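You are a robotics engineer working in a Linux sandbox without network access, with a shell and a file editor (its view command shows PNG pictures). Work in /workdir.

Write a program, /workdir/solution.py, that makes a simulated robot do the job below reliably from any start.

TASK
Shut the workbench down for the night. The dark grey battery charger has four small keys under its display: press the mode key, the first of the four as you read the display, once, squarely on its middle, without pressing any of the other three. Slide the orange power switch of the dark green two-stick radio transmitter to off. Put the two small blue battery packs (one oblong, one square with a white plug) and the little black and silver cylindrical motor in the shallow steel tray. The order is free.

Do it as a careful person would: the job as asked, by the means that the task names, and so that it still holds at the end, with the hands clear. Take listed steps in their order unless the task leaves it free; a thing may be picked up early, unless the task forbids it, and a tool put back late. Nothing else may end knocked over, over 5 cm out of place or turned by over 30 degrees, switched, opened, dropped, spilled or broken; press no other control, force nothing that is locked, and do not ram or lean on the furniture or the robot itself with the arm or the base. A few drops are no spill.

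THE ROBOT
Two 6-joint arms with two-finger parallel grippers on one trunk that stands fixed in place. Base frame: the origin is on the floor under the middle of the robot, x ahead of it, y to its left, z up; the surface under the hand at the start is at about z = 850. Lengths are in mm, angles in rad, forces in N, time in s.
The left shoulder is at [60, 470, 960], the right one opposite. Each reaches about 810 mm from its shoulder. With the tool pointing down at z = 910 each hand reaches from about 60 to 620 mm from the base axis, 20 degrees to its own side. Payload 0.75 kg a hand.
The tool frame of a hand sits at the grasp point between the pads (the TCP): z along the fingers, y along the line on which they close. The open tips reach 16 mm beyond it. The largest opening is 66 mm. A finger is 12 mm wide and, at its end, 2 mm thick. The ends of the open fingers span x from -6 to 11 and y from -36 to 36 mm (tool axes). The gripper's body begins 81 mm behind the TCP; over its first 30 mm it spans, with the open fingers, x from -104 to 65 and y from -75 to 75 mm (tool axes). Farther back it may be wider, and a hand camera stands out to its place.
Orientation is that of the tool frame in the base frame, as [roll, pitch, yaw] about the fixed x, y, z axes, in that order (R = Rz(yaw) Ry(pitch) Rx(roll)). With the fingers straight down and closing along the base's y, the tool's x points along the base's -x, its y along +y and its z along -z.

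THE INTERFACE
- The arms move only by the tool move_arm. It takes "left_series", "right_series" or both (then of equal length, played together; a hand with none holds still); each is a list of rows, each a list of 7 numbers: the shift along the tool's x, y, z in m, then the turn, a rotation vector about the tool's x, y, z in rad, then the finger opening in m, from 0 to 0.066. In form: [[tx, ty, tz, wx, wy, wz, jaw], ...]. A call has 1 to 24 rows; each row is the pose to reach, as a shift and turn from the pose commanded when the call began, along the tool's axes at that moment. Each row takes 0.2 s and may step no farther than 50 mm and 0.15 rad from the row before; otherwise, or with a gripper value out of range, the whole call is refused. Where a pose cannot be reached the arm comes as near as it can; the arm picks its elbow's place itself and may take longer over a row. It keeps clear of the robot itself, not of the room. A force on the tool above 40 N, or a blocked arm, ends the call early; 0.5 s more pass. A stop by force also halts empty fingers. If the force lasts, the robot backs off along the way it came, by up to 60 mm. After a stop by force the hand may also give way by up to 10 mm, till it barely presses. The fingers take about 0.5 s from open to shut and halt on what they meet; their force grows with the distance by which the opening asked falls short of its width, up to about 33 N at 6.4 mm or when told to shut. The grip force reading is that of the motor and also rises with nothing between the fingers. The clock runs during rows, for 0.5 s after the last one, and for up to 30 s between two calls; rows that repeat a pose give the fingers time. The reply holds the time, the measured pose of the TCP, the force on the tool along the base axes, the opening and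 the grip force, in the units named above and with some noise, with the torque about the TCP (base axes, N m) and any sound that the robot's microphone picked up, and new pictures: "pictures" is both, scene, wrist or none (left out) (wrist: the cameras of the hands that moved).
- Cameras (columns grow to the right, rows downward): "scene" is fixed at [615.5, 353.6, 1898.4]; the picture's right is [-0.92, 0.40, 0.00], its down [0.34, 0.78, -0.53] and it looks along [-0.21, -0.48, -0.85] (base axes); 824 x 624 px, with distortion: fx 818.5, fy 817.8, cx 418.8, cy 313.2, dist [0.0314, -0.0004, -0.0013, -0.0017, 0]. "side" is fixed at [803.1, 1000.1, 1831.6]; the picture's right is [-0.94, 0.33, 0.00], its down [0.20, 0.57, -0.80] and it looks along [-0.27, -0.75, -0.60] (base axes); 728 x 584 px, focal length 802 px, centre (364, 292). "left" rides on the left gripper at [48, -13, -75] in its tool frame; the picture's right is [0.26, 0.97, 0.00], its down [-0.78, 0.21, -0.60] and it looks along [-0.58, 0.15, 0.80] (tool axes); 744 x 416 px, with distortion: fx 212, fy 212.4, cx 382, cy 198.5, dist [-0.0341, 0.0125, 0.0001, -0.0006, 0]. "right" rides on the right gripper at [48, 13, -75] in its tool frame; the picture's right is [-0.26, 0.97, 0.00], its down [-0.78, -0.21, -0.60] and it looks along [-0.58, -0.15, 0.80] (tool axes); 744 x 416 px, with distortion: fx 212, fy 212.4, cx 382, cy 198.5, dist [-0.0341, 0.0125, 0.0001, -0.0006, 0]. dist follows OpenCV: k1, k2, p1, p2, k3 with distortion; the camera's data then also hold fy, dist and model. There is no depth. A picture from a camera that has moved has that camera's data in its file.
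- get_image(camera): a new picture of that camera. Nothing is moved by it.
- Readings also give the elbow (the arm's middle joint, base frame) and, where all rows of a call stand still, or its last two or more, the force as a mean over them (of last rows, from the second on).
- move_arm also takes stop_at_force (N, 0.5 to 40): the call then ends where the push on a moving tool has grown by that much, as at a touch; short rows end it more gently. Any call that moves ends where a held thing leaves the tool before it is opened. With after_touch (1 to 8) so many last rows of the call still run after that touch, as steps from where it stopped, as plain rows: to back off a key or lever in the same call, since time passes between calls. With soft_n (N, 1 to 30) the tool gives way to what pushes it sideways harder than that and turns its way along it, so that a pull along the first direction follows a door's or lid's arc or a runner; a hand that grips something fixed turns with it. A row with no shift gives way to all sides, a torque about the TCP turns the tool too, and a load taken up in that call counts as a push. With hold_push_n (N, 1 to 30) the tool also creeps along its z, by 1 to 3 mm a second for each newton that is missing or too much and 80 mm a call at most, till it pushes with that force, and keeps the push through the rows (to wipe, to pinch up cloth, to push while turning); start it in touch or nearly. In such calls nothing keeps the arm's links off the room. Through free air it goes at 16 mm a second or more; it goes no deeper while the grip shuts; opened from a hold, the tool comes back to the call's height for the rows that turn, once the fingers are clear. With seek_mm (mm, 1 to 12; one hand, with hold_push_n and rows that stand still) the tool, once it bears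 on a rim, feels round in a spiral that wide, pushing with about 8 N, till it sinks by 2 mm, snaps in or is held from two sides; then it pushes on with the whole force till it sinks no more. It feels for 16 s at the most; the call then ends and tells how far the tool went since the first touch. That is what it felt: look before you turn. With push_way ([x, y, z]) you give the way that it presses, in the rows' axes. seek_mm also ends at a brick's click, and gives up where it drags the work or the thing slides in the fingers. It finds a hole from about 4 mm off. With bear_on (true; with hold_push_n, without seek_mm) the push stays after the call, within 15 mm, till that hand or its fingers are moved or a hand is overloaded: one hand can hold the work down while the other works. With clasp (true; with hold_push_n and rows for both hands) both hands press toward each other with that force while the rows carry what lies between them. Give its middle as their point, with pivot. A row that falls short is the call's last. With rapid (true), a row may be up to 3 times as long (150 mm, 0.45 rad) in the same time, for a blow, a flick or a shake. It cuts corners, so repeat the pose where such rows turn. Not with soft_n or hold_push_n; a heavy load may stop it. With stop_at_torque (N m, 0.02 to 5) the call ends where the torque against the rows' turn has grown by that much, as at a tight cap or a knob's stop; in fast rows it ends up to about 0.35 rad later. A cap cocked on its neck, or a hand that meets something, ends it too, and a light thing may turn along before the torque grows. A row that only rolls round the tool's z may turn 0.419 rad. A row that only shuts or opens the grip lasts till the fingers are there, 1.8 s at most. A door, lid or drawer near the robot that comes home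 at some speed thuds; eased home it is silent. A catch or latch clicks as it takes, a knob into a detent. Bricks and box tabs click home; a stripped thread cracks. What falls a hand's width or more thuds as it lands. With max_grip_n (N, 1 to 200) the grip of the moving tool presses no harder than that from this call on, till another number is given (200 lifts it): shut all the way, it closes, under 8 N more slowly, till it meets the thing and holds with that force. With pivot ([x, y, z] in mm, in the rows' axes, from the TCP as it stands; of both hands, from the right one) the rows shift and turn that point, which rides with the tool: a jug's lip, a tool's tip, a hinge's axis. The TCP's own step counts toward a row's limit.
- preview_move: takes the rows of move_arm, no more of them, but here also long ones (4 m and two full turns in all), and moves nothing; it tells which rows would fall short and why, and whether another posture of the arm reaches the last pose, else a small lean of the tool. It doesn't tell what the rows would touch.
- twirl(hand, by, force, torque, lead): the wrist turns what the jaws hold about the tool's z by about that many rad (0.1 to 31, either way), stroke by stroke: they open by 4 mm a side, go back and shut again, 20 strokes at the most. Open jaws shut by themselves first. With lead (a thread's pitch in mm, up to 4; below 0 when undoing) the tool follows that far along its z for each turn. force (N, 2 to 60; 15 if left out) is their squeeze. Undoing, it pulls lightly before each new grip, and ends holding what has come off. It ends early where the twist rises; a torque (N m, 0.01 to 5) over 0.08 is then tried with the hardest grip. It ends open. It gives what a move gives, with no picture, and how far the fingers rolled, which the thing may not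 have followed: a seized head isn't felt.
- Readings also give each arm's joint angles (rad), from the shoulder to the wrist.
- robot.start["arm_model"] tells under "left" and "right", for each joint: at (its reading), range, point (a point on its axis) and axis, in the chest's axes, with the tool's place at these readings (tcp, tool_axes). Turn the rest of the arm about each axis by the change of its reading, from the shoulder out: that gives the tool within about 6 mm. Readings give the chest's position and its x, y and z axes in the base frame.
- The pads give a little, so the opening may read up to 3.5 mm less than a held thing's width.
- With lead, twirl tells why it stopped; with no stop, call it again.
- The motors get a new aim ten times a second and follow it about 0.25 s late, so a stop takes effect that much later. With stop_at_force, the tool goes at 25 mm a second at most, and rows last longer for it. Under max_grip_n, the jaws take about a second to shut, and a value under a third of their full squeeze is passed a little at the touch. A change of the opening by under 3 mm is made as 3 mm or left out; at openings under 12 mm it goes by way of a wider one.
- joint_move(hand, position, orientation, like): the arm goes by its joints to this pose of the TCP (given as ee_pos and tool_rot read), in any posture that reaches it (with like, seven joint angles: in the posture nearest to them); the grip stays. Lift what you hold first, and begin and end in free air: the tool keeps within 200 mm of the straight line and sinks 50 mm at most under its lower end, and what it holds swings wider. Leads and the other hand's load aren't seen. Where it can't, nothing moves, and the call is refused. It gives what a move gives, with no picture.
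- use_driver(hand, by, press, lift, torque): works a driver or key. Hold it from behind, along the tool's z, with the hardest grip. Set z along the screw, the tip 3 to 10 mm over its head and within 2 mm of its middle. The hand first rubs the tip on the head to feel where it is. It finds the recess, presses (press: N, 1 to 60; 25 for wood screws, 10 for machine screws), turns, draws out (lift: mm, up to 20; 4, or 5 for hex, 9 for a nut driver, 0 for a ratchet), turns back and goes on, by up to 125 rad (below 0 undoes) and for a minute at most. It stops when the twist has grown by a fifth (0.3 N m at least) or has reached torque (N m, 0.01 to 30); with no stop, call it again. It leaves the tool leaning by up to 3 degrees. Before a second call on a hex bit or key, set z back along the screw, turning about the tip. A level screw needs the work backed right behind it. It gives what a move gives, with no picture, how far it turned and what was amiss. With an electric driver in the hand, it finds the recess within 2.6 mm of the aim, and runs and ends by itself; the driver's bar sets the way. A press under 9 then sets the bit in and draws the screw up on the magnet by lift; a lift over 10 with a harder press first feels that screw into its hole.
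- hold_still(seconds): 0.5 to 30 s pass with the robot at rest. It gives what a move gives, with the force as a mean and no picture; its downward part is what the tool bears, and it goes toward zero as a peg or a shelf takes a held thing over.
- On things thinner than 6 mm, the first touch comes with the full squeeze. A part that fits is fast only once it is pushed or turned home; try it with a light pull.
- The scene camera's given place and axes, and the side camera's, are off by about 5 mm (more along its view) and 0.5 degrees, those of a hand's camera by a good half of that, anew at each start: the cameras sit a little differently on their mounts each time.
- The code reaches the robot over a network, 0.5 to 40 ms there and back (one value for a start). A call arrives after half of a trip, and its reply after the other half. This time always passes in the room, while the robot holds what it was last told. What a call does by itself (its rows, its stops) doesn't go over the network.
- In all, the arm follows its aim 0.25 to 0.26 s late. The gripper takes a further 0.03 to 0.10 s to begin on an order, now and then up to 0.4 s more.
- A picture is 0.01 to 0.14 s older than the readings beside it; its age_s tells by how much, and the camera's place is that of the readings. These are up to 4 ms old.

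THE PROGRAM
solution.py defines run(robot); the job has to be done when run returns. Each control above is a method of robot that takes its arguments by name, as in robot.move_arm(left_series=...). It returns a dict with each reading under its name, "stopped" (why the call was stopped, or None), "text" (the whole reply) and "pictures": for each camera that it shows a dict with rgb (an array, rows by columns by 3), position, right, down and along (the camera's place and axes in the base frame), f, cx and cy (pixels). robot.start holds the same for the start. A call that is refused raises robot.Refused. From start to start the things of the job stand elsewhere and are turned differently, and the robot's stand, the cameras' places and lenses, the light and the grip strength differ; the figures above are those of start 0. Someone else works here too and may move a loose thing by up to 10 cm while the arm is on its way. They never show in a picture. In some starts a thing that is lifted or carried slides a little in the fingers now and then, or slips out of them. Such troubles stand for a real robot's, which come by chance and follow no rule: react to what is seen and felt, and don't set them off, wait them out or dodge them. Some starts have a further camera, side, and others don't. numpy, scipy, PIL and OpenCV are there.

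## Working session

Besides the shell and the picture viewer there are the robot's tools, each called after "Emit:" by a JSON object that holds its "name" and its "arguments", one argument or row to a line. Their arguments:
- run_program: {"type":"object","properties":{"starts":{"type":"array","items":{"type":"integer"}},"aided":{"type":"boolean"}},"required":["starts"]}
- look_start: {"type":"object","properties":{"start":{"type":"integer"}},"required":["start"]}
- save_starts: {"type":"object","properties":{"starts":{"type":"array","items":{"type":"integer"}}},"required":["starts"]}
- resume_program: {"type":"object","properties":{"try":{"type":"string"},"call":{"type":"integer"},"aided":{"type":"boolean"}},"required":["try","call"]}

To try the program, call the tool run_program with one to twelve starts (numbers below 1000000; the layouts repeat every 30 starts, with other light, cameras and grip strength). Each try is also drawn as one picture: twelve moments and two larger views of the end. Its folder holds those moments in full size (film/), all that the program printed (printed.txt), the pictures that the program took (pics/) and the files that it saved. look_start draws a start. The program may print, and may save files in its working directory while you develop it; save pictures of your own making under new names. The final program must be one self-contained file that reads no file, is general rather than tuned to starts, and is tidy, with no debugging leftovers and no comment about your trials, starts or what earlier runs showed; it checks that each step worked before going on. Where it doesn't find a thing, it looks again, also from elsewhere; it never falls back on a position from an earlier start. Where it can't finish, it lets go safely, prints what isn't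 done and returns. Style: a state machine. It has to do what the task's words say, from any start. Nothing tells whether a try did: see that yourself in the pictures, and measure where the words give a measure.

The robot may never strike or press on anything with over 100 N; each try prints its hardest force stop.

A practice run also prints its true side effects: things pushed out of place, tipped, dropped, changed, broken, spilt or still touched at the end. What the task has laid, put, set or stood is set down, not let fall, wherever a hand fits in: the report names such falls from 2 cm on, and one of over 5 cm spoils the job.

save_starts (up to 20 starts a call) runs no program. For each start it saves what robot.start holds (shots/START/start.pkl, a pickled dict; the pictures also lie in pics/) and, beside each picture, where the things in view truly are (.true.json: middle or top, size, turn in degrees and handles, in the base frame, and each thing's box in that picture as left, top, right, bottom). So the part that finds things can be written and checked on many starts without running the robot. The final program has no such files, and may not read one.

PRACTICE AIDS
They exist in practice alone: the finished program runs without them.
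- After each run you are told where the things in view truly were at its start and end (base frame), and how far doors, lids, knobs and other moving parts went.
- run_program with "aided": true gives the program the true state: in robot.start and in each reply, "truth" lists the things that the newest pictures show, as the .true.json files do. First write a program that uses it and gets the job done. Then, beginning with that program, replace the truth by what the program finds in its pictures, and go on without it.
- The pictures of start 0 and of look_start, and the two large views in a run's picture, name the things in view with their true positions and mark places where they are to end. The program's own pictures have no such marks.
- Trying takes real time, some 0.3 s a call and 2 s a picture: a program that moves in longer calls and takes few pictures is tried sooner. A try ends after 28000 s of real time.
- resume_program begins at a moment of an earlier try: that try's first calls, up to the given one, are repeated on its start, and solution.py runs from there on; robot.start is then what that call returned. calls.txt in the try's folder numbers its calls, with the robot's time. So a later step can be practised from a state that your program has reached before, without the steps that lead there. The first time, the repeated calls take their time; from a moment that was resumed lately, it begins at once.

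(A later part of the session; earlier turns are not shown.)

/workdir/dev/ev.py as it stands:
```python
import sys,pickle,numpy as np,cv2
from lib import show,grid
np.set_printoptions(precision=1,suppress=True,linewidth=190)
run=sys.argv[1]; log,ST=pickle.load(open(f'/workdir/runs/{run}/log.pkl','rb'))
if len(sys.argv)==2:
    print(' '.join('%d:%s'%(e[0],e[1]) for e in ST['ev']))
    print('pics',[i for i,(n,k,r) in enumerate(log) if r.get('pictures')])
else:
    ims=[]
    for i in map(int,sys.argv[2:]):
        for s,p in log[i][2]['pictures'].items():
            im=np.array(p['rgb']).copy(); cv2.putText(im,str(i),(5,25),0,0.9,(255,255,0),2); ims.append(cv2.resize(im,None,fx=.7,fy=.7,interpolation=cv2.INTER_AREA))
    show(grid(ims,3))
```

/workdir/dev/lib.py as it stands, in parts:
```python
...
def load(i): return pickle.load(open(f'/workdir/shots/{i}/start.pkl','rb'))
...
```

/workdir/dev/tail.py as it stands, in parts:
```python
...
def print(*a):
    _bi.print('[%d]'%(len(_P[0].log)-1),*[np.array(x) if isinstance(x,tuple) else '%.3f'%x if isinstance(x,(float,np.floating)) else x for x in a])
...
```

Emit:
{"name": "run_program", "arguments": {
  "starts": [20,22,23,24,26,27],
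  "aided": false
}}

```text
start 20: the program ran to its end; ended at 363 s after 113 calls; force stops 1, the hardest at 40 N; side effects: none; picture: runs/040_start20/film.png
truly, at the start (base frame, mm): charger mode key middle [759.0, -262.0, 883.0], slid to -0.0 (shut 0.0, open 1.0); radio power switch middle [406.0, 223.0, 892.0], slid to 10.0 (shut 0.0, open 10.0); flat battery pack middle [261.0, -113.0, 856.0], turned -74.0 degrees; steel parts tray top [420.0, -7.0, 852.0], turned -90.0 degrees; small battery pack middle [289.0, 72.0, 855.0], turned -127.0 degrees; brushless motor middle [414.0, -180.0, 858.0], turned -9.0 degrees; charger minus key middle [761.0, -280.0, 883.0], slid to -0.0 (shut 0.0, open 1.0); charger plus key middle [764.0, -298.0, 883.0], slid to -0.0 (shut 0.0, open 1.0); charger start key middle [766.0, -315.0, 883.0], slid to -0.0 (shut 0.0, open 1.0); steering stick middle [434.0, 177.0, 913.0], turned to 0.0 degrees (shut 0.0, open 25.0); throttle stick middle [434.0, 269.0, 913.0], turned to -0.0 degrees (shut 0.0, open 25.0); radio transmitter middle [434.0, 223.0, 869.0], turned -90.0 degrees; steel parts tray middle [420.0, -7.0, 860.0], turned -90.0 degrees; front left wheel middle [581.0, -432.0, 938.0], turned to -0.0 degrees (shut 0.0, open 360.0); charge lead socket middle [594.0, -534.0, 857.0], turned 49.0 degrees
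truly, at the end (base frame, mm): charger mode key middle [759.0, -262.0, 883.0], slid to -0.0 (shut 0.0, open 1.0); radio power switch middle [391.0, 224.0, 892.0], slid to -0.0 (shut 0.0, open 10.0); flat battery pack middle [424.0, -37.0, 858.0], turned -88.0 degrees; steel parts tray top [420.0, -7.0, 852.0], turned -90.0 degrees; small battery pack middle [416.0, 26.0, 857.0], turned -159.0 degrees; brushless motor middle [432.0, -3.0, 860.0], turned 130.0 degrees; charger minus key middle [761.0, -280.0, 883.0], slid to -0.0 (shut 0.0, open 1.0); charger plus key middle [764.0, -298.0, 883.0], slid to -0.0 (shut 0.0, open 1.0); charger start key middle [766.0, -315.0, 883.0], slid to -0.0 (shut 0.0, open 1.0); front left wheel middle [581.0, -432.0, 938.0], turned to -0.0 degrees (shut 0.0, open 360.0); throttle stick middle [429.0, 270.0, 913.0], turned to -0.0 degrees (shut 0.0, open 25.0); charge lead socket middle [594.0, -534.0, 857.0], turned 49.0 degrees
truly, parts that move: charger mode key slides from 0 (shut) to 1 (open) mm: -0 at the start, -0 to 1.2 on the way, -0 at the end; radio power switch slides from 0 (shut) to 10 (open) mm: 10 at the start, -0 to 10 on the way, -0 at the end; charger minus key slides from 0 (shut) to 1 (open) mm: -0 at the start, -0 to -0 on the way, -0 at the end; charger plus key slides from 0 (shut) to 1 (open) mm: -0 at the start, -0 to -0 on the way, -0 at the end; charger start key slides from 0 (shut) to 1 (open) mm: -0 at the start, -0 to -0 on the way, -0 at the end; steering stick turns from 0 (shut) to 25 (open) degrees: 0 at the start, 0 to 0 on the way, 0 at the end; throttle stick turns from 0 (shut) to 25 (open) degrees: -0 at the start, -0 to -0 on the way, -0 at the end; front left wheel turns from 0 (shut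) to 360 (open) degrees: -0 at the start, -0 to -0 on the way, -0 at the end
[60] STOP stopped in row 4 (right hand): the force on the tool passed its limit at 40 N (the readings are from after the stop); the commanded pose is now the measured one
[61] motor: stopped in row 4 (right hand): the force on the tool passed its limit at 40 N (the readings are from after the stop); the commanded pose is now the measured one
[69] in tray obl 0.89 squ 0.81
[83] in tray obl 0.90 squ 0.82 mot 0.63
[86] knob [-28.8   0.2   3.5] 0.802
[91] slide [-4.9 -2.6 -0. ]
[94] knob [-38.2  -0.2   3.5] 0.830
[97] panel 0.28 [ 764.5 -257.8  882.5] 9 0.20
[99] panel [ 763.5 -258.5  882.5] 9 0.24 161
[100] panel [ 764.  -258.2  882.5] 8 0.24 136
[103] aim [10.4  0.3]
[104] heard: click
[104] press 1 [ 2.1 -0.1 -1.4]
[111] in tray obl 0.89 squ 0.81 mot 0.63
[113] The workbench is shut down.
[113] cpu 91

start 22: the program ran to its end; ended at 297 s after 93 calls; force stops 0; side effects: none; picture: runs/040_start22/film.png
truly, at the start (base frame, mm): charger mode key middle [759.0, -212.0, 883.0], slid to -0.0 (shut 0.0, open 1.0); radio power switch middle [406.0, 100.0, 892.0], slid to 10.0 (shut 0.0, open 10.0); flat battery pack middle [248.0, -242.0, 856.0], turned 14.0 degrees; steel parts tray top [420.0, -130.0, 852.0], turned -90.0 degrees; small battery pack middle [299.0, -116.0, 855.0], turned 99.0 degrees; brushless motor middle [323.0, -216.0, 858.0], turned 120.0 degrees; charger minus key middle [761.0, -230.0, 883.0], slid to -0.0 (shut 0.0, open 1.0); charger plus key middle [764.0, -248.0, 883.0], slid to -0.0 (shut 0.0, open 1.0); charger start key middle [766.0, -265.0, 883.0], slid to -0.0 (shut 0.0, open 1.0); steering stick middle [434.0, 54.0, 913.0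], turned to 0.0 degrees (shut 0.0, open 25.0); throttle stick middle [434.0, 146.0, 913.0], turned to -0.0 degrees (shut 0.0, open 25.0); radio transmitter middle [434.0, 100.0, 869.0], turned -90.0 degrees; steel parts tray middle [420.0, -130.0, 860.0], turned -90.0 degrees; front right wheel middle [581.0, -280.0, 966.0], turned to -0.0 degrees (shut 0.0, open 360.0); cleaning brush middle [580.0, 170.0, 867.0], turned -10.0 degrees; front left wheel middle [581.0, -382.0, 938.0], turned to -0.0 degrees (shut 0.0, open 360.0)
truly, at the end (base frame, mm): charger mode key middle [759.0, -212.0, 883.0], slid to -0.0 (shut 0.0, open 1.0); radio power switch middle [394.0, 100.0, 892.0], slid to -0.0 (shut 0.0, open 10.0); flat battery pack middle [421.0, -161.0, 858.0], turned 89.0 degrees; steel parts tray top [420.0, -130.0, 852.0], turned -90.0 degrees; small battery pack middle [425.0, -100.0, 857.0], turned 174.0 degrees; brushless motor middle [408.0, -130.0, 860.0], turned 121.0 degrees; charger minus key middle [761.0, -230.0, 883.0], slid to -0.0 (shut 0.0, open 1.0); charger plus key middle [764.0, -248.0, 883.0], slid to -0.0 (shut 0.0, open 1.0); charger start key middle [766.0, -265.0, 883.0], slid to -0.0 (shut 0.0, open 1.0); front left wheel middle [581.0, -382.0, 938.0], turned to -0.0 degrees (shut 0.0, open 360.0); charge lead socket middle [594.0, -484.0, 857.0], turned 49.0 degrees
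truly, parts that move: charger mode key slides from 0 (shut) to 1 (open) mm: -0 at the start, -0 to 1.2 on the way, -0 at the end; radio power switch slides from 0 (shut) to 10 (open) mm: 10 at the start, -0 to 10 on the way, -0 at the end; charger minus key slides from 0 (shut) to 1 (open) mm: -0 at the start, -0 to -0 on the way, -0 at the end; charger plus key slides from 0 (shut) to 1 (open) mm: -0 at the start, -0 to -0 on the way, -0 at the end; charger start key slides from 0 (shut) to 1 (open) mm: -0 at the start, -0 to -0 on the way, -0 at the end; steering stick turns from 0 (shut) to 25 (open) degrees: 0 at the start, 0 to 0 on the way, 0 at the end; throttle stick turns from 0 (shut) to 25 (open) degrees: -0 at the start, -0 to -0 on the way, -0 at the end; front right wheel turns from 0 (shut) to 360 (open) degrees: -0 at the start, -0 to -0 on the way, -0 at the end
[58] in tray obl 0.88 squ 0.83 mot 0.64
[59] knob [-28.5   0.    3.5] 0.883
[70] slide [-2.2  1.2 -1.4]
[73] knob [-37.8   0.    3.5] 0.850
[76] panel 0.33 [ 758.2 -206.   882.5] 10 0.13
[78] panel [ 758.1 -205.9  882. ] 9 0.29 160
[79] panel [ 758.3 -205.9  882. ] 9 0.33 137
[84] aim [5.  0.4]
[85] heard: click
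[85] press 1 [ 0.1 -0.4 -0.8]
[91] in tray obl 0.90 squ 0.81 mot 0.64
[93] The workbench is shut down.
[93] cpu 84

start 23: the program ran to its end; ended at 597 s after 173 calls; force stops 0; side effects: pack navy tipped; pack navy on the floor; picture: runs/040_start23/film.png
truly, at the start (base frame, mm): charger mode key middle [809.0, -312.0, 883.0], slid to -0.0 (shut 0.0, open 1.0); radio power switch middle [390.0, 130.0, 892.0], slid to 10.0 (shut 0.0, open 10.0); flat battery pack middle [301.0, -251.0, 856.0], turned 25.0 degrees; steel parts tray top [404.0, -100.0, 852.0], turned -90.0 degrees; small battery pack middle [320.0, -60.0, 855.0], turned 166.0 degrees; brushless motor middle [432.0, -285.0, 858.0], turned -80.0 degrees; charger minus key middle [811.0, -330.0, 883.0], slid to -0.0 (shut 0.0, open 1.0); charger plus key middle [814.0, -348.0, 883.0], slid to -0.0 (shut 0.0, open 1.0); charger start key middle [816.0, -365.0, 883.0], slid to -0.0 (shut 0.0, open 1.0); steering stick middle [418.0, 84.0, 913.0], turned to 0.0 degrees (shut 0.0, open 25.0); throttle stick middle [418.0, 176.0, 913.0], turned to -0.0 degrees (shut 0.0, open 25.0); radio transmitter middle [418.0, 130.0, 869.0], turned -90.0 degrees; steel parts tray middle [404.0, -100.0, 860.0], turned -90.0 degrees; front right wheel middle [631.0, -380.0, 966.0], turned to -0.0 degrees (shut 0.0, open 360.0); cleaning brush middle [564.0, 200.0, 867.0], turned -10.0 degrees; front left wheel middle [631.0, -482.0, 938.0], turned to -0.0 degrees (shut 0.0, open 360.0)
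truly, at the end (base frame, mm): charger mode key middle [809.0, -312.0, 883.0], slid to -0.0 (shut 0.0, open 1.0); radio power switch middle [377.0, 130.0, 892.0], slid to -0.0 (shut 0.0, open 10.0); flat battery pack middle [167.0, -307.0, 5.0], turned -168.0 degrees; steel parts tray top [404.0, -100.0, 852.0], turned -90.0 degrees; small battery pack middle [398.0, -129.0, 857.0], turned 167.0 degrees; brushless motor middle [393.0, -64.0, 860.0], turned -81.0 degrees; charger minus key middle [811.0, -330.0, 883.0], slid to -0.0 (shut 0.0, open 1.0); charger plus key middle [814.0, -348.0, 883.0], slid to -0.0 (shut 0.0, open 1.0); charger start key middle [816.0, -365.0, 883.0], slid to -0.0 (shut 0.0, open 1.0); steel parts tray middle [404.0, -100.0, 860.0], turned -90.0 degrees; steering stick middle [415.0, 84.0, 913.0], turned to 0.0 degrees (shut 0.0, open 25.0); radio transmitter middle [414.0, 130.0, 869.0], turned -90.0 degrees; throttle stick middle [415.0, 176.0, 913.0], turned to -0.0 degrees (shut 0.0, open 25.0); front right wheel middle [631.0, -380.0, 966.0], turned to -0.0 degrees (shut 0.0, open 360.0); light kit lead middle [643.0, -385.0, 859.0], turned -90.0 degrees; cleaning brush middle [564.0, 200.0, 867.0], turned -10.0 degrees
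truly, parts that move: charger mode key slides from 0 (shut) to 1 (open) mm: -0 at the start, -0 to 1.2 on the way, -0 at the end; radio power switch slides from 0 (shut) to 10 (open) mm: 10 at the start, -0 to 10 on the way, -0 at the end; charger minus key slides from 0 (shut) to 1 (open) mm: -0 at the start, -0 to -0 on the way, -0 at the end; charger plus key slides from 0 (shut) to 1 (open) mm: -0 at the start, -0 to -0 on the way, -0 at the end; charger start key slides from 0 (shut) to 1 (open) mm: -0 at the start, -0 to -0 on the way, -0 at the end; steering stick turns from 0 (shut) to 25 (open) degrees: 0 at the start, 0 to 0 on the way, 0 at the end; throttle stick turns from 0 (shut) to 25 (open) degrees: -0 at the start, -0 to -0 on the way, -0 at the end; front right wheel turns from 0 (shut) to 360 (open) degrees: -0 at the start, -0 to -0 on the way, -0 at the end
[25] heard: thud
[26] square pack: the fingers closed to 0 mm
[50] square pack: the square pack is not to be seen
[72] square pack: the square pack is not to be seen
[98] knob [-28.5   0.2   3.5] 0.903
[109] slide [-2.1  1.6 -2.2]
[112] knob [-38.5   0.    3.5] 0.903
[115] panel 0.26 [ 807.8 -314.2  882.5] 9 0.24
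[117] panel [ 810.1 -315.1  880.6] 8 0.30 160
[118] panel [ 810.1 -315.4  880.6] 9 0.32 132
[123] aim [2.7 0.4]
[124] heard: click
[124] press 1 [ 1.  -1.2 -0.1]
[151] square pack: the square pack is not to be seen
[173] square pack: the square pack is not to be seen
[173] Traceback (most recent call last):
  File "solution.py", line 1581, in run
    try: j.run()
         ~~~~~^^
  File "solution.py", line 1172, in run
    state = state()
  File "solution.py", line 1574, in g
    if STATE['n']>MAXREC: raise KeyError('dev abort')
                          ^^^^^^^^^^^^^^^^^^^^^^^^^^^
KeyError: 'dev abort'

[173] cpu 125

start 24: the program ran to its end; ended at 292 s after 88 calls; force stops 0; side effects: none; picture: runs/040_start24/film.png
truly, at the start (base frame, mm): charger mode key middle [759.0, -262.0, 883.0], slid to -0.0 (shut 0.0, open 1.0); radio power switch middle [406.0, 118.0, 892.0], slid to 10.0 (shut 0.0, open 10.0); flat battery pack middle [330.0, -182.0, 856.0], turned -130.0 degrees; steel parts tray top [420.0, -112.0, 852.0], turned -90.0 degrees; small battery pack middle [332.0, -31.0, 855.0], turned 18.0 degrees; brushless motor middle [453.0, -248.0, 858.0], turned -65.0 degrees; charger minus key middle [761.0, -280.0, 883.0], slid to -0.0 (shut 0.0, open 1.0); charger plus key middle [764.0, -298.0, 883.0], slid to -0.0 (shut 0.0, open 1.0); charger start key middle [766.0, -315.0, 883.0], slid to -0.0 (shut 0.0, open 1.0); steering stick middle [434.0, 72.0, 913.0], turned to 0.0 degrees (shut 0.0, open 25.0); throttle stick middle [434.0, 164.0, 913.0], turned to -0.0 degrees (shut 0.0, open 25.0); radio transmitter middle [434.0, 118.0, 869.0], turned -90.0 degrees; steel parts tray middle [420.0, -112.0, 860.0], turned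 -90.0 degrees; front right wheel middle [581.0, -330.0, 966.0], turned to -0.0 degrees (shut 0.0, open 360.0); right steering knuckle middle [581.0, -340.0, 963.0], turned to 0.0 degrees (shut 0.0, open 28.0); steering tie rod middle [566.0, -382.0, 957.0], turned to -0.0 degrees (shut 0.0, open 30.0)
truly, at the end (base frame, mm): charger mode key middle [759.0, -262.0, 883.0], slid to -0.0 (shut 0.0, open 1.0); radio power switch middle [394.0, 119.0, 892.0], slid to -0.0 (shut 0.0, open 10.0); flat battery pack middle [419.0, -146.0, 858.0], turned -132.0 degrees; steel parts tray top [420.0, -112.0, 852.0], turned -90.0 degrees; small battery pack middle [415.0, -82.0, 857.0], turned 19.0 degrees; brushless motor middle [431.0, -111.0, 860.0], turned -65.0 degrees; charger minus key middle [761.0, -280.0, 883.0], slid to -0.0 (shut 0.0, open 1.0); charger plus key middle [764.0, -298.0, 883.0], slid to -0.0 (shut 0.0, open 1.0); charger start key middle [766.0, -315.0, 883.0], slid to -0.0 (shut 0.0, open 1.0); front left wheel middle [581.0, -432.0, 938.0], turned to -0.0 degrees (shut 0.0, open 360.0); steering tie rod middle [566.0, -382.0, 957.0], turned to -0.0 degrees (shut 0.0, open 30.0); left steering knuckle middle [581.0, -422.0, 941.0], turned to 0.0 degrees (shut 0.0, open 28.0); charge lead socket middle [594.0, -534.0, 857.0], turned 49.0 degrees
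truly, parts that move: charger mode key slides from 0 (shut) to 1 (open) mm: -0 at the start, -0 to 1.2 on the way, -0 at the end; radio power switch slides from 0 (shut) to 10 (open) mm: 10 at the start, -0 to 10 on the way, -0 at the end; charger minus key slides from 0 (shut) to 1 (open) mm: -0 at the start, -0 to -0 on the way, -0 at the end; charger plus key slides from 0 (shut) to 1 (open) mm: -0 at the start, -0 to -0 on the way, -0 at the end; charger start key slides from 0 (shut) to 1 (open) mm: -0 at the start, -0 to -0 on the way, -0 at the end; steering stick turns from 0 (shut) to 25 (open) degrees: 0 at the start, 0 to 0 on the way, -0 at the end; throttle stick turns from 0 (shut) to 25 (open) degrees: -0 at the start, -0 to 0.1 on the way, 0.1 at the end; front right wheel turns from 0 (shut) to 360 (open) degrees: -0 at the start, -0 to -0 on the way, -0 at the end
[58] in tray obl 0.88 squ 0.82 mot 0.65
[59] knob [-28.5   0.4   3.5] 0.860
[67] slide [-1.7  1.3 -3.4]
[70] knob [-38.    0.3   3.5] 0.889
[72] panel 0.34 [ 760.2 -254.2  882.5] 10 0.14
[75] panel [ 758.9 -254.4  883.3] 10 0.24 169
[76] panel [ 762.3 -255.3  879.1] 9 0.25 143
[79] aim [8.3 0.3]
[80] heard: click, click
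[80] press 2 [ 1.8 -0.  -0.2]
[86] in tray obl 0.89 squ 0.82 mot 0.65
[88] The workbench is shut down.
[88] cpu 84

start 26: the program ran to its end; ended at 292 s after 89 calls; force stops 0; side effects: none; picture: runs/040_start26/film.png
truly, at the start (base frame, mm): charger mode key middle [758.0, -212.0, 883.0], slid to -0.0 (shut 0.0, open 1.0); radio power switch middle [406.0, 64.0, 892.0], slid to 10.0 (shut 0.0, open 10.0); flat battery pack middle [307.0, -297.0, 856.0], turned 126.0 degrees; steel parts tray top [420.0, -166.0, 852.0], turned -90.0 degrees; small battery pack middle [269.0, -97.0, 855.0], turned -82.0 degrees; brushless motor middle [275.0, -380.0, 858.0], turned -141.0 degrees; charger minus key middle [761.0, -230.0, 883.0], slid to -0.0 (shut 0.0, open 1.0); charger plus key middle [764.0, -248.0, 883.0], slid to -0.0 (shut 0.0, open 1.0); charger start key middle [766.0, -266.0, 883.0], slid to -0.0 (shut 0.0, open 1.0); steering tie rod middle [566.0, -333.0, 957.0], turned to -0.0 degrees (shut 0.0, open 30.0); right steering knuckle middle [581.0, -291.0, 963.0], turned to 0.0 degrees (shut 0.0, open 28.0); front right wheel middle [581.0, -280.0, 966.0], turned to -0.0 degrees (shut 0.0, open 360.0); left steering knuckle middle [581.0, -372.0, 941.0], turned to 0.0 degrees (shut 0.0, open 28.0); front left wheel middle [581.0, -382.0, 938.0], turned to -0.0 degrees (shut 0.0, open 360.0); balance wire middle [660.0, -293.0, 996.0]; balance wire middle [661.0, -290.0, 995.0]
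truly, at the end (base frame, mm): charger mode key middle [758.0, -212.0, 883.0], slid to -0.0 (shut 0.0, open 1.0); radio power switch middle [394.0, 64.0, 892.0], slid to 0.5 (shut 0.0, open 10.0); flat battery pack middle [410.0, -141.0, 858.0], turned 141.0 degrees; steel parts tray top [420.0, -166.0, 852.0], turned -90.0 degrees; small battery pack middle [417.0, -195.0, 857.0], turned -5.0 degrees; brushless motor middle [438.0, -165.0, 860.0], turned 79.0 degrees; charger minus key middle [761.0, -230.0, 883.0], slid to -0.0 (shut 0.0, open 1.0); charger plus key middle [764.0, -248.0, 883.0], slid to -0.0 (shut 0.0, open 1.0); charger start key middle [766.0, -266.0, 883.0], slid to -0.0 (shut 0.0, open 1.0); front left wheel middle [581.0, -382.0, 938.0], turned to -0.0 degrees (shut 0.0, open 360.0); left steering knuckle middle [581.0, -372.0, 941.0], turned to 0.0 degrees (shut 0.0, open 28.0); steering tie rod middle [566.0, -333.0, 957.0], turned to -0.0 degrees (shut 0.0, open 30.0); charge lead socket middle [594.0, -484.0, 857.0], turned 49.0 degrees
truly, parts that move: charger mode key slides from 0 (shut) to 1 (open) mm: -0 at the start, -0 to 1.2 on the way, -0 at the end; radio power switch slides from 0 (shut) to 10 (open) mm: 10 at the start, 0.5 to 10 on the way, 0.5 at the end; charger minus key slides from 0 (shut) to 1 (open) mm: -0 at the start, -0 to -0 on the way, -0 at the end; charger plus key slides from 0 (shut) to 1 (open) mm: -0 at the start, -0 to -0 on the way, -0 at the end; charger start key slides from 0 (shut) to 1 (open) mm: -0 at the start, -0 to -0 on the way, -0 at the end; steering tie rod turns from 0 (shut) to 30 (open) degrees: -0 at the start, -0 to -0 on the way, -0 at the end; right steering knuckle turns from 0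 (shut) to 28 (open) degrees: 0 at the start, 0 to 0 on the way, 0 at the end; front right wheel turns from 0 (shut) to 360 (open) degrees: -0 at the start, -0 to -0 on the way, -0 at the end
[57] in tray obl 0.88 squ 0.80 mot 0.65
[58] knob [-28.2  -0.4   3.5] 0.882
[68] slide [-1.2  3.1 -4.2]
[71] knob [-37.5   0.2   3.5] 0.841
[74] panel 0.31 [ 758.8 -216.5  882.5] 10 0.11
[76] panel [ 760.4 -217.1  881.4] 8 0.29 159
[77] panel [ 759.9 -216.8  881.4] 8 0.33 135
[80] aim [10.4  0.4]
[81] heard: click
[81] press 1 [ 1.5 -0.1 -0.1]
[87] in tray obl 0.88 squ 0.79 mot 0.65
[89] The workbench is shut down.
[89] cpu 82

start 27: the program ran to its end; ended at 297 s after 91 calls; force stops 0; side effects: none; picture: runs/040_start27/film.png
truly, at the start (base frame, mm): charger mode key middle [759.0, -312.0, 883.0], slid to -0.0 (shut 0.0, open 1.0); radio power switch middle [406.0, 182.0, 892.0], slid to 10.0 (shut 0.0, open 10.0); flat battery pack middle [290.0, -219.0, 856.0], turned -25.0 degrees; steel parts tray top [420.0, -48.0, 852.0], turned -90.0 degrees; small battery pack middle [280.0, 6.0, 855.0], turned 165.0 degrees; brushless motor middle [348.0, -117.0, 858.0], turned -148.0 degrees; charger minus key middle [761.0, -330.0, 883.0], slid to -0.0 (shut 0.0, open 1.0); charger plus key middle [764.0, -348.0, 883.0], slid to -0.0 (shut 0.0, open 1.0); charger start key middle [766.0, -365.0, 883.0], slid to -0.0 (shut 0.0, open 1.0); steering stick middle [434.0, 136.0, 913.0], turned to 0.0 degrees (shut 0.0, open 25.0); throttle stick middle [434.0, 228.0, 913.0], turned to -0.0 degrees (shut 0.0, open 25.0); radio transmitter middle [434.0, 182.0, 869.0], turned -90.0 degrees; steel parts tray middle [420.0, -48.0, 860.0], turned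 -90.0 degrees; front left wheel middle [581.0, -482.0, 938.0], turned to -0.0 degrees (shut 0.0, open 360.0); cleaning brush middle [580.0, 252.0, 867.0], turned -10.0 degrees; steering tie rod middle [566.0, -432.0, 957.0], turned to -0.0 degrees (shut 0.0, open 30.0)
truly, at the end (base frame, mm): charger mode key middle [759.0, -312.0, 883.0], slid to -0.0 (shut 0.0, open 1.0); radio power switch middle [393.0, 182.0, 892.0], slid to -0.0 (shut 0.0, open 10.0); flat battery pack middle [430.0, -76.0, 858.0], turned -41.0 degrees; steel parts tray top [420.0, -48.0, 852.0], turned -90.0 degrees; small battery pack middle [426.0, -15.0, 857.0], turned 174.0 degrees; brushless motor middle [408.0, -42.0, 860.0], turned -178.0 degrees; charger minus key middle [761.0, -330.0, 883.0], slid to -0.0 (shut 0.0, open 1.0); charger plus key middle [764.0, -348.0, 883.0], slid to -0.0 (shut 0.0, open 1.0); charger start key middle [766.0, -365.0, 883.0], slid to -0.0 (shut 0.0, open 1.0); steering tie rod middle [566.0, -432.0, 957.0], turned to -0.0 degrees (shut 0.0, open 30.0); front left wheel middle [581.0, -482.0, 938.0], turned to -0.0 degrees (shut 0.0, open 360.0); right steering knuckle middle [581.0, -390.0, 963.0], turned to 0.0 degrees (shut 0.0, open 28.0); front right wheel middle [581.0, -380.0, 966.0], turned to -0.0 degrees (shut 0.0, open 360.0); charge lead socket middle [594.0, -584.0, 857.0], turned 49.0 degrees; motor lead middle [593.0, -537.0, 856.0], turned -90.0 degrees
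truly, parts that move: charger mode key slides from 0 (shut) to 1 (open) mm: -0 at the start, -0 to 1.2 on the way, -0 at the end; radio power switch slides from 0 (shut) to 10 (open) mm: 10 at the start, -0 to 10 on the way, -0 at the end; charger minus key slides from 0 (shut) to 1 (open) mm: -0 at the start, -0 to -0 on the way, -0 at the end; charger plus key slides from 0 (shut) to 1 (open) mm: -0 at the start, -0 to -0 on the way, -0 at the end; charger start key slides from 0 (shut) to 1 (open) mm: -0 at the start, -0 to -0 on the way, -0 at the end; steering stick turns from 0 (shut) to 25 (open) degrees: 0 at the start, 0 to 0 on the way, 0 at the end; throttle stick turns from 0 (shut) to 25 (open) degrees: -0 at the start, -0 to -0 on the way, -0 at the end; front left wheel turns from 0 (shut) to 360 (open) degrees: -0 at the start, -0 to -0 on the way, -0 at the end
[35] oblong pack 0.81 -> 0.04 [18. 17.]
[35] oblong pack: it is no longer where it was
[61] in tray obl 0.88 squ 0.82 mot 0.60
[63] knob [-28.8   0.2   3.5] 0.859
[70] slide [-2.5  1.9 -4. ]
[73] knob [-38.5   0.2   3.5] 0.893
[76] panel 0.26 [ 759.2 -312.8  882.5] 8 0.22
[78] panel [ 760.9 -313.8  880.9] 7 0.23 156
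[79] panel [ 760.4 -313.4  881.7] 7 0.22 134
[82] aim [9.  0.4]
[83] heard: click
[83] press 1 [ 0.7  0.3 -1.9]
[89] in tray obl 0.88 squ 0.83 mot 0.60
[91] The workbench is shut down.
[91] cpu 89
```

```bash
cd /workdir/dev; python ev.py 040_start23 | cut -c1-900; cat lib.py | head -30; python - <<'E'
import pickle,numpy as np
np.set_printoptions(precision=1,suppress=True,linewidth=190)
log,ST=pickle.load(open('/workdir/runs/040_start23/log.pkl','rb'))
for i in range(18,28):
    n,k,r=log[i]
    print(i,n,len(k.get('right_series',k.get('left_series',[]))), 'R' if 'right_series' in k else 'L', round(r['t'],1), r['right_ee_pos'], r['right_tool_rot'], r['right_opening'], r['right_grip_force'], r['right_contact_force'], r.get('heard'))
for e in ST['ev'][:8]: print(e[0],e[1],e[2],{n:(v[0],round(np.degrees(v[1])),round(v[2],2)) for n,v in e[3]['fits'].items() if 'squ' in n}, e[3]['grasp'] and (e[3]['grasp'][0],e[3]['grasp'][2],e[3]['grasp'][3]))
E
```

```text
0:choose 0:survey 19:check_tray 20:choose 20:find_item 21:hover 22:take_hold 26:recover 26:let_go 27:choose 27:find_item 50:recover 50:let_go 51:choose 51:find_item 72:recover 72:let_go 73:choose 73:find_item 74:hover 75:take_hold 79:carry 80:set_down 84:check_tray 85:choose 85:find_item 86:hover 87:take_hold 91:carry 92:set_down 96:check_tray 97:choose 97:find_switch 100:slide_switch 111:choose 111:find_switch 112:choose 112:find_key 115:aim_at_key 123:press_key 124:leave_key 129:check_tray 130:choose 130:find_item 151:recover 151:let_go 152:choose 152:find_item 173:recover
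pics [0, 4, 5, 6, 7, 8, 9, 10, 13, 14, 15, 16, 17, 18, 19, 20, 21, 22, 24, 28, 29, 30, 33, 34, 35, 36, 37, 38, 39, 42, 43, 44, 45, 46, 47, 48, 49, 50, 52, 53, 55, 56, 57, 58, 59, 60, 61, 64, 65, 66, 67, 68, 69, 70, 71, 72, 74, 75, 77, 79, 80, 85, 86, 87, 89, 91, 92, 97, 98, 102, 106, 107, 108, 109, 112, 115, 117, 118, 128, 130, 131, 132, 134, 135, 136, 137, 138, 139, 140, 143, 144, 145, 146, 147, 148, 149, 150, 151, 153, 154, 156, 157, 158, 159, 160, 161, 162, 165, 166, 167, 168, 169, 170, 171, 172, 173]
import numpy as np, cv2, pickle, json, glob
from scipy.spatial.transform import Rotation as Rot
from scipy.optimize import least_squares
class Cam:
    def __init__(s,p,dR=None,dt=None):
        s.rgb=p.get('rgb')
        s.c=np.array(p['position'],float)
        R=np.array([p['right'],p['down'],p['along']],float).T
        u,_,vt=np.linalg.svd(R); s.R=u@vt
        s.f=np.array([p['f'],p.get('fy',p['f'])]); s.pp=np.array([p['cx'],p['cy']],float)
        s.d=np.array(p.get('dist',np.zeros(5)),float)
        s.K=np.array([[s.f[0],0,s.pp[0]],[0,s.f[1],s.pp[1]],[0,0,1]])
    def moved(s,w,t=(0,0,0)):
        import copy
        o=copy.copy(s); o.R=Rot.from_rotvec(w).as_matrix()@s.R; o.c=s.c+np.array(t); return o
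    def proj(s,X):
        X=np.asarray(X,float); q=(X-s.c)@s.R
        x=q[...,0]/q[...,2]; y=q[...,1]/q[...,2]; r2=x*x+y*y
        k1,k2,p1,p2,k3=s.d; g=1+r2*(k1+r2*(k2+r2*k3))
        return np.stack([x*g+2*p1*x*y+p2*(r2+2*x*x),y*g+p1*(r2+2*y*y)+2*p2*x*y],-1)*s.f+s.pp
    def ray(s,uv):
        uv=np.asarray(uv,float); n=cv2.undistortPointsIter(uv.reshape(-1,1,2),s.K,s.d,None,None,(3,30,1e-8)).reshape(-1,2)
        d=np.c_[n,np.ones(len(n))]@s.R.T; d/=np.linalg.norm(d,axis=1,keepdims=True)
        return d.reshape(uv.shape[:-1]+(3,))
    def onz(s,uv,z):
        d=s.ray(uv); return s.c+d*((z-s.c[2])/d[...,2])[...,None]
def load(i): return pickle.load(open(f'/workdir/shots/{i}/start.pkl','rb'))
def truth(i,cam=None):
    T={}
    for f in glob.glob(f'/workdir/shots/{i}/pics/*{cam or ""}.true.json'):
18 move_arm 15 R 61.9 [429.0, -473.3, 1116.1] [-2.901, 0.187, -1.524] 66.0 0.0 [-9.9, 2.3, -8.2] None
19 move_arm 16 R 66.3 [560.7, -328.9, 1120.9] [-2.618, -0.569, -0.325] 66.0 0.1 [-1.8, -1.7, 1.8] None
20 move_arm 13 R 99.4 [390.5, -82.4, 973.5] [2.951, -0.319, -0.834] 66.0 0.0 [-19.1, -28.3, -9.1] None
21 move_arm 9 R 103.0 [303.0, -267.3, 1028.7] [3.095, -0.129, -0.265] 66.0 0.1 [8.7, 10.8, 4.2] None
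22 move_arm 16 R 107.8 [334.2, -283.0, 918.5] [2.962, 0.676, -1.248] 46.0 0.0 [-1.1, -1.2, 4.0] None
23 move_arm 5 R 109.7 [324.9, -271.4, 899.8] [2.962, 0.686, -1.354] 46.0 0.0 [15.0, 3.2, -3.3] None
24 move_arm 7 R 111.7 [318.7, -261.2, 880.5] [2.96, 0.677, -1.356] 46.0 0.1 [4.0, 0.1, 5.7] None
25 move_arm 4 R 113.2 [318.1, -260.9, 880.5] [2.958, 0.677, -1.356] 0.0 23.8 [1.9, -1.0, 5.4] thud
26 move_arm 4 R 115.0 [318.0, -261.3, 879.9] [2.957, 0.675, -1.36] 46.2 0.1 [-2.3, -1.9, 3.8] None
27 move_arm 8 R 117.2 [336.2, -289.5, 924.2] [2.965, 0.677, -1.349] 46.2 0.0 [-3.7, 0.2, -7.7] None
0 choose None {} None
0 survey survey {} None
19 check_tray survey {'square pack': (array([ 304. , -258.5,  855.5]), 26, np.float64(0.65))} None
20 choose survey {'square pack': (array([ 304. , -258.5,  855.5]), 26, np.float64(0.65))} None
20 find_item square pack {'square pack': (array([ 304. , -258.5,  855.5]), 26, np.float64(0.65))} None
21 hover square pack {'square pack': (array([ 304. , -257.5,  855.5]), 26, np.float64(0.77))} None
22 take_hold square pack {'square pack': (array([ 304.5, -258. ,  855.5]), 20, np.float64(0.79))} ('right', array([ 310.7, -265.9,  873.4]), np.float64(53.763142446810306))
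26 recover square pack {'square pack': (array([ 304.5, -258. ,  855.5]), 20, np.float64(0.79))} ('right', array([ 310.7, -265.9,  873.4]), np.float64(53.763142446810306))
```

```bash
cd /workdir/dev; sed -n 30,60p lib.py; python ev.py 040_start23 21 22 24 28 29 30; cat rp.py
```

```text
    for f in glob.glob(f'/workdir/shots/{i}/pics/*{cam or ""}.true.json'):
        for t in json.load(open(f))['things']:
            if 'centre' in t: T[t['name']]=t
    return T
def ortho(cam,x0,x1,y0,y1,res,z=850,img=None):
    xs=np.arange(x1,x0,-res); ys=np.arange(y1,y0,-res)
    X,Y=np.meshgrid(xs,ys,indexing='ij'); P=np.stack([X,Y,np.full_like(X,z,dtype=float)],-1)
    uv=cam.proj(P); q=(P-cam.c)@cam.R
    bad=(q[...,2]<10)|(np.hypot(q[...,0],q[...,1])>2.3*q[...,2]); uv[bad]=-10
    return cv2.remap(cam.rgb if img is None else img,uv[...,0].astype('f4'),uv[...,1].astype('f4'),cv2.INTER_CUBIC)
def show(im,name='z'): cv2.imwrite(f'/workdir/dev/out/{name}.png',im[:,:,::-1] if im.ndim==3 else im)
def grid(ims,cols):
    H=max(a.shape[0] for a in ims);W=max(a.shape[1] for a in ims)
    ims=[np.pad(a if a.ndim==3 else np.dstack([a]*3),((0,H-a.shape[0]),(0,W-a.shape[1]),(0,0))) for a in ims]
    while len(ims)%cols: ims.append(ims[0]*0)
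    return np.vstack([np.hstack(ims[i:i+cols]) for i in range(0,len(ims),cols)])
def rotv(w): return Rot.from_rotvec(w).as_matrix()
J6=[0,1,3,4,5,6]
class Kin:
    def __init__(s,start,h):
        m=start['arm_model'][h]; s.q0=np.array(m['at'])[J6]; s.rng=np.array(m['range'])[J6]
        s.pt=np.array(m['point'])[J6]+[0,0,960]; ax=np.array(m['axis'])[J6]; s.ax=ax/np.linalg.norm(ax,axis=1,keepdims=True)
        s.T0=np.eye(4); u,_,vt=np.linalg.svd(np.array(m['tool_axes']).T); s.T0[:3,:3]=u@vt; s.T0[:3,3]=np.array(m['tcp'])+[0,0,960]
    def fk(s,q,full=False):
        T=np.eye(4); ax=[];pt=[];Ts=[]
        for a,p,d in zip(s.ax,s.pt,q-s.q0):
            ax.append(T[:3,:3]@a); pt.append(T[:3,:3]@p+T[:3,3])
            E=np.eye(4); E[:3,:3]=cv2.Rodrigues(a*d)[0]; E[:3,3]=p-E[:3,:3]@p; T=T@E; Ts.append(T)
        T=T@s.T0
        if full: return T,np.array(ax),np.array(pt)
        return T
import sys,pickle,glob,os,time,lib
for f in sorted(glob.glob('/workdir/dev/p[0-9]_*.py')): exec(compile(open(f).read(),f,'exec'))
np.set_printoptions(precision=1,suppress=True,linewidth=190)
from lib import show,grid
def rebuild(run,polish_at=14,cache=True):
    """arms, room, views (with .call) from a run's log"""
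    log,ST=pickle.load(open(f'/workdir/runs/{run}/log.pkl','rb'))
    class Rb: start=log[0][2]
    room=Room(); arms={s:Arm(Rb,s,room) for s in ('right','left')}; V=[]
    if 'err' in ST:
        for a,e in zip(arms.values(),ST['err']): a.error=e
    for i,(n,kw,r) in enumerate(log[1:],1):
        for s,a in arms.items():
            if s+'_ee_pos' in r: a.take(r)
            if 'errs' in ST: a.error=ST['errs'].get(max(i+1,20),ST['err'])[s=='left']
            if s in (r.get('pictures') or {}): v=View(a,r['pictures'][s]); v.call=i; v.opening=a.opening; V.append(v)
    st=int(run.split('start')[1]); TT=lib.truth(st%30)
    if 'truth' in log[0][2]: TT.update({t['name']:t for t in log[0][2]['truth'] if 'centre' in t})
    return arms,room,V,TT,log,ST
def crop(v,P,r=30,n=240,gamma=1):
    u=v.project(np.array([P],float))[0]; k=r*212/((P-v.position)@v.axes[:,2])
    M=np.array([[n/2/k,0,n/2-u[0]*n/2/k],[0,n/2/k,n/2-u[1]*n/2/k]]); im=cv2.warpAffine(v.rgb,M,(n,n),flags=cv2.INTER_CUBIC)
    return (255*(im/255.)**gamma).astype('u1'),M
def hmap(room,k=2):
    h=np.where(room.solid.any(2),(room.solid*np.arange(1,43)).max(2),0)[::-1,::-1]
    im=cv2.applyColorMap((h*6).astype('u1'),cv2.COLORMAP_TURBO)[:,:,::-1].copy(); im[h==0]=0
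    return cv2.resize(im,None,fx=k,fy=k,interpolation=cv2.INTER_NEAREST)

def at(V,i): return [v for v in V if v.call==i][0]
def fits_at(ST,i): return {n:Fit(*f) for n,f in [e for e in ST['ev'] if e[0]<=i][-1][3]['fits'].items()}
Fit.__repr__=lambda f:'%s %.0f %.2f'%(f.position,np.degrees(f.yaw),f.score)
def survey(run):
    D=pickle.load(open(f'/workdir/dev/out/S_{run}.pkl','rb'))
    class Rb: start=D['start']
    room=Room(); arms={s:Arm(Rb,s,room) for s in ('right','left')}; V=[]
    for a,e in zip(arms.values(),D['err']): a.error=e
    for s,i,r in D['calls']:
        arms[s].take(r); v=View(arms[s],r['pictures'][s]); v.call=i; V.append(v)
    return arms,room,V,D['TT']
def surveys(): return sorted(f[2:-4] for f in os.listdir('/workdir/dev/out') if f.startswith('S_'))
```

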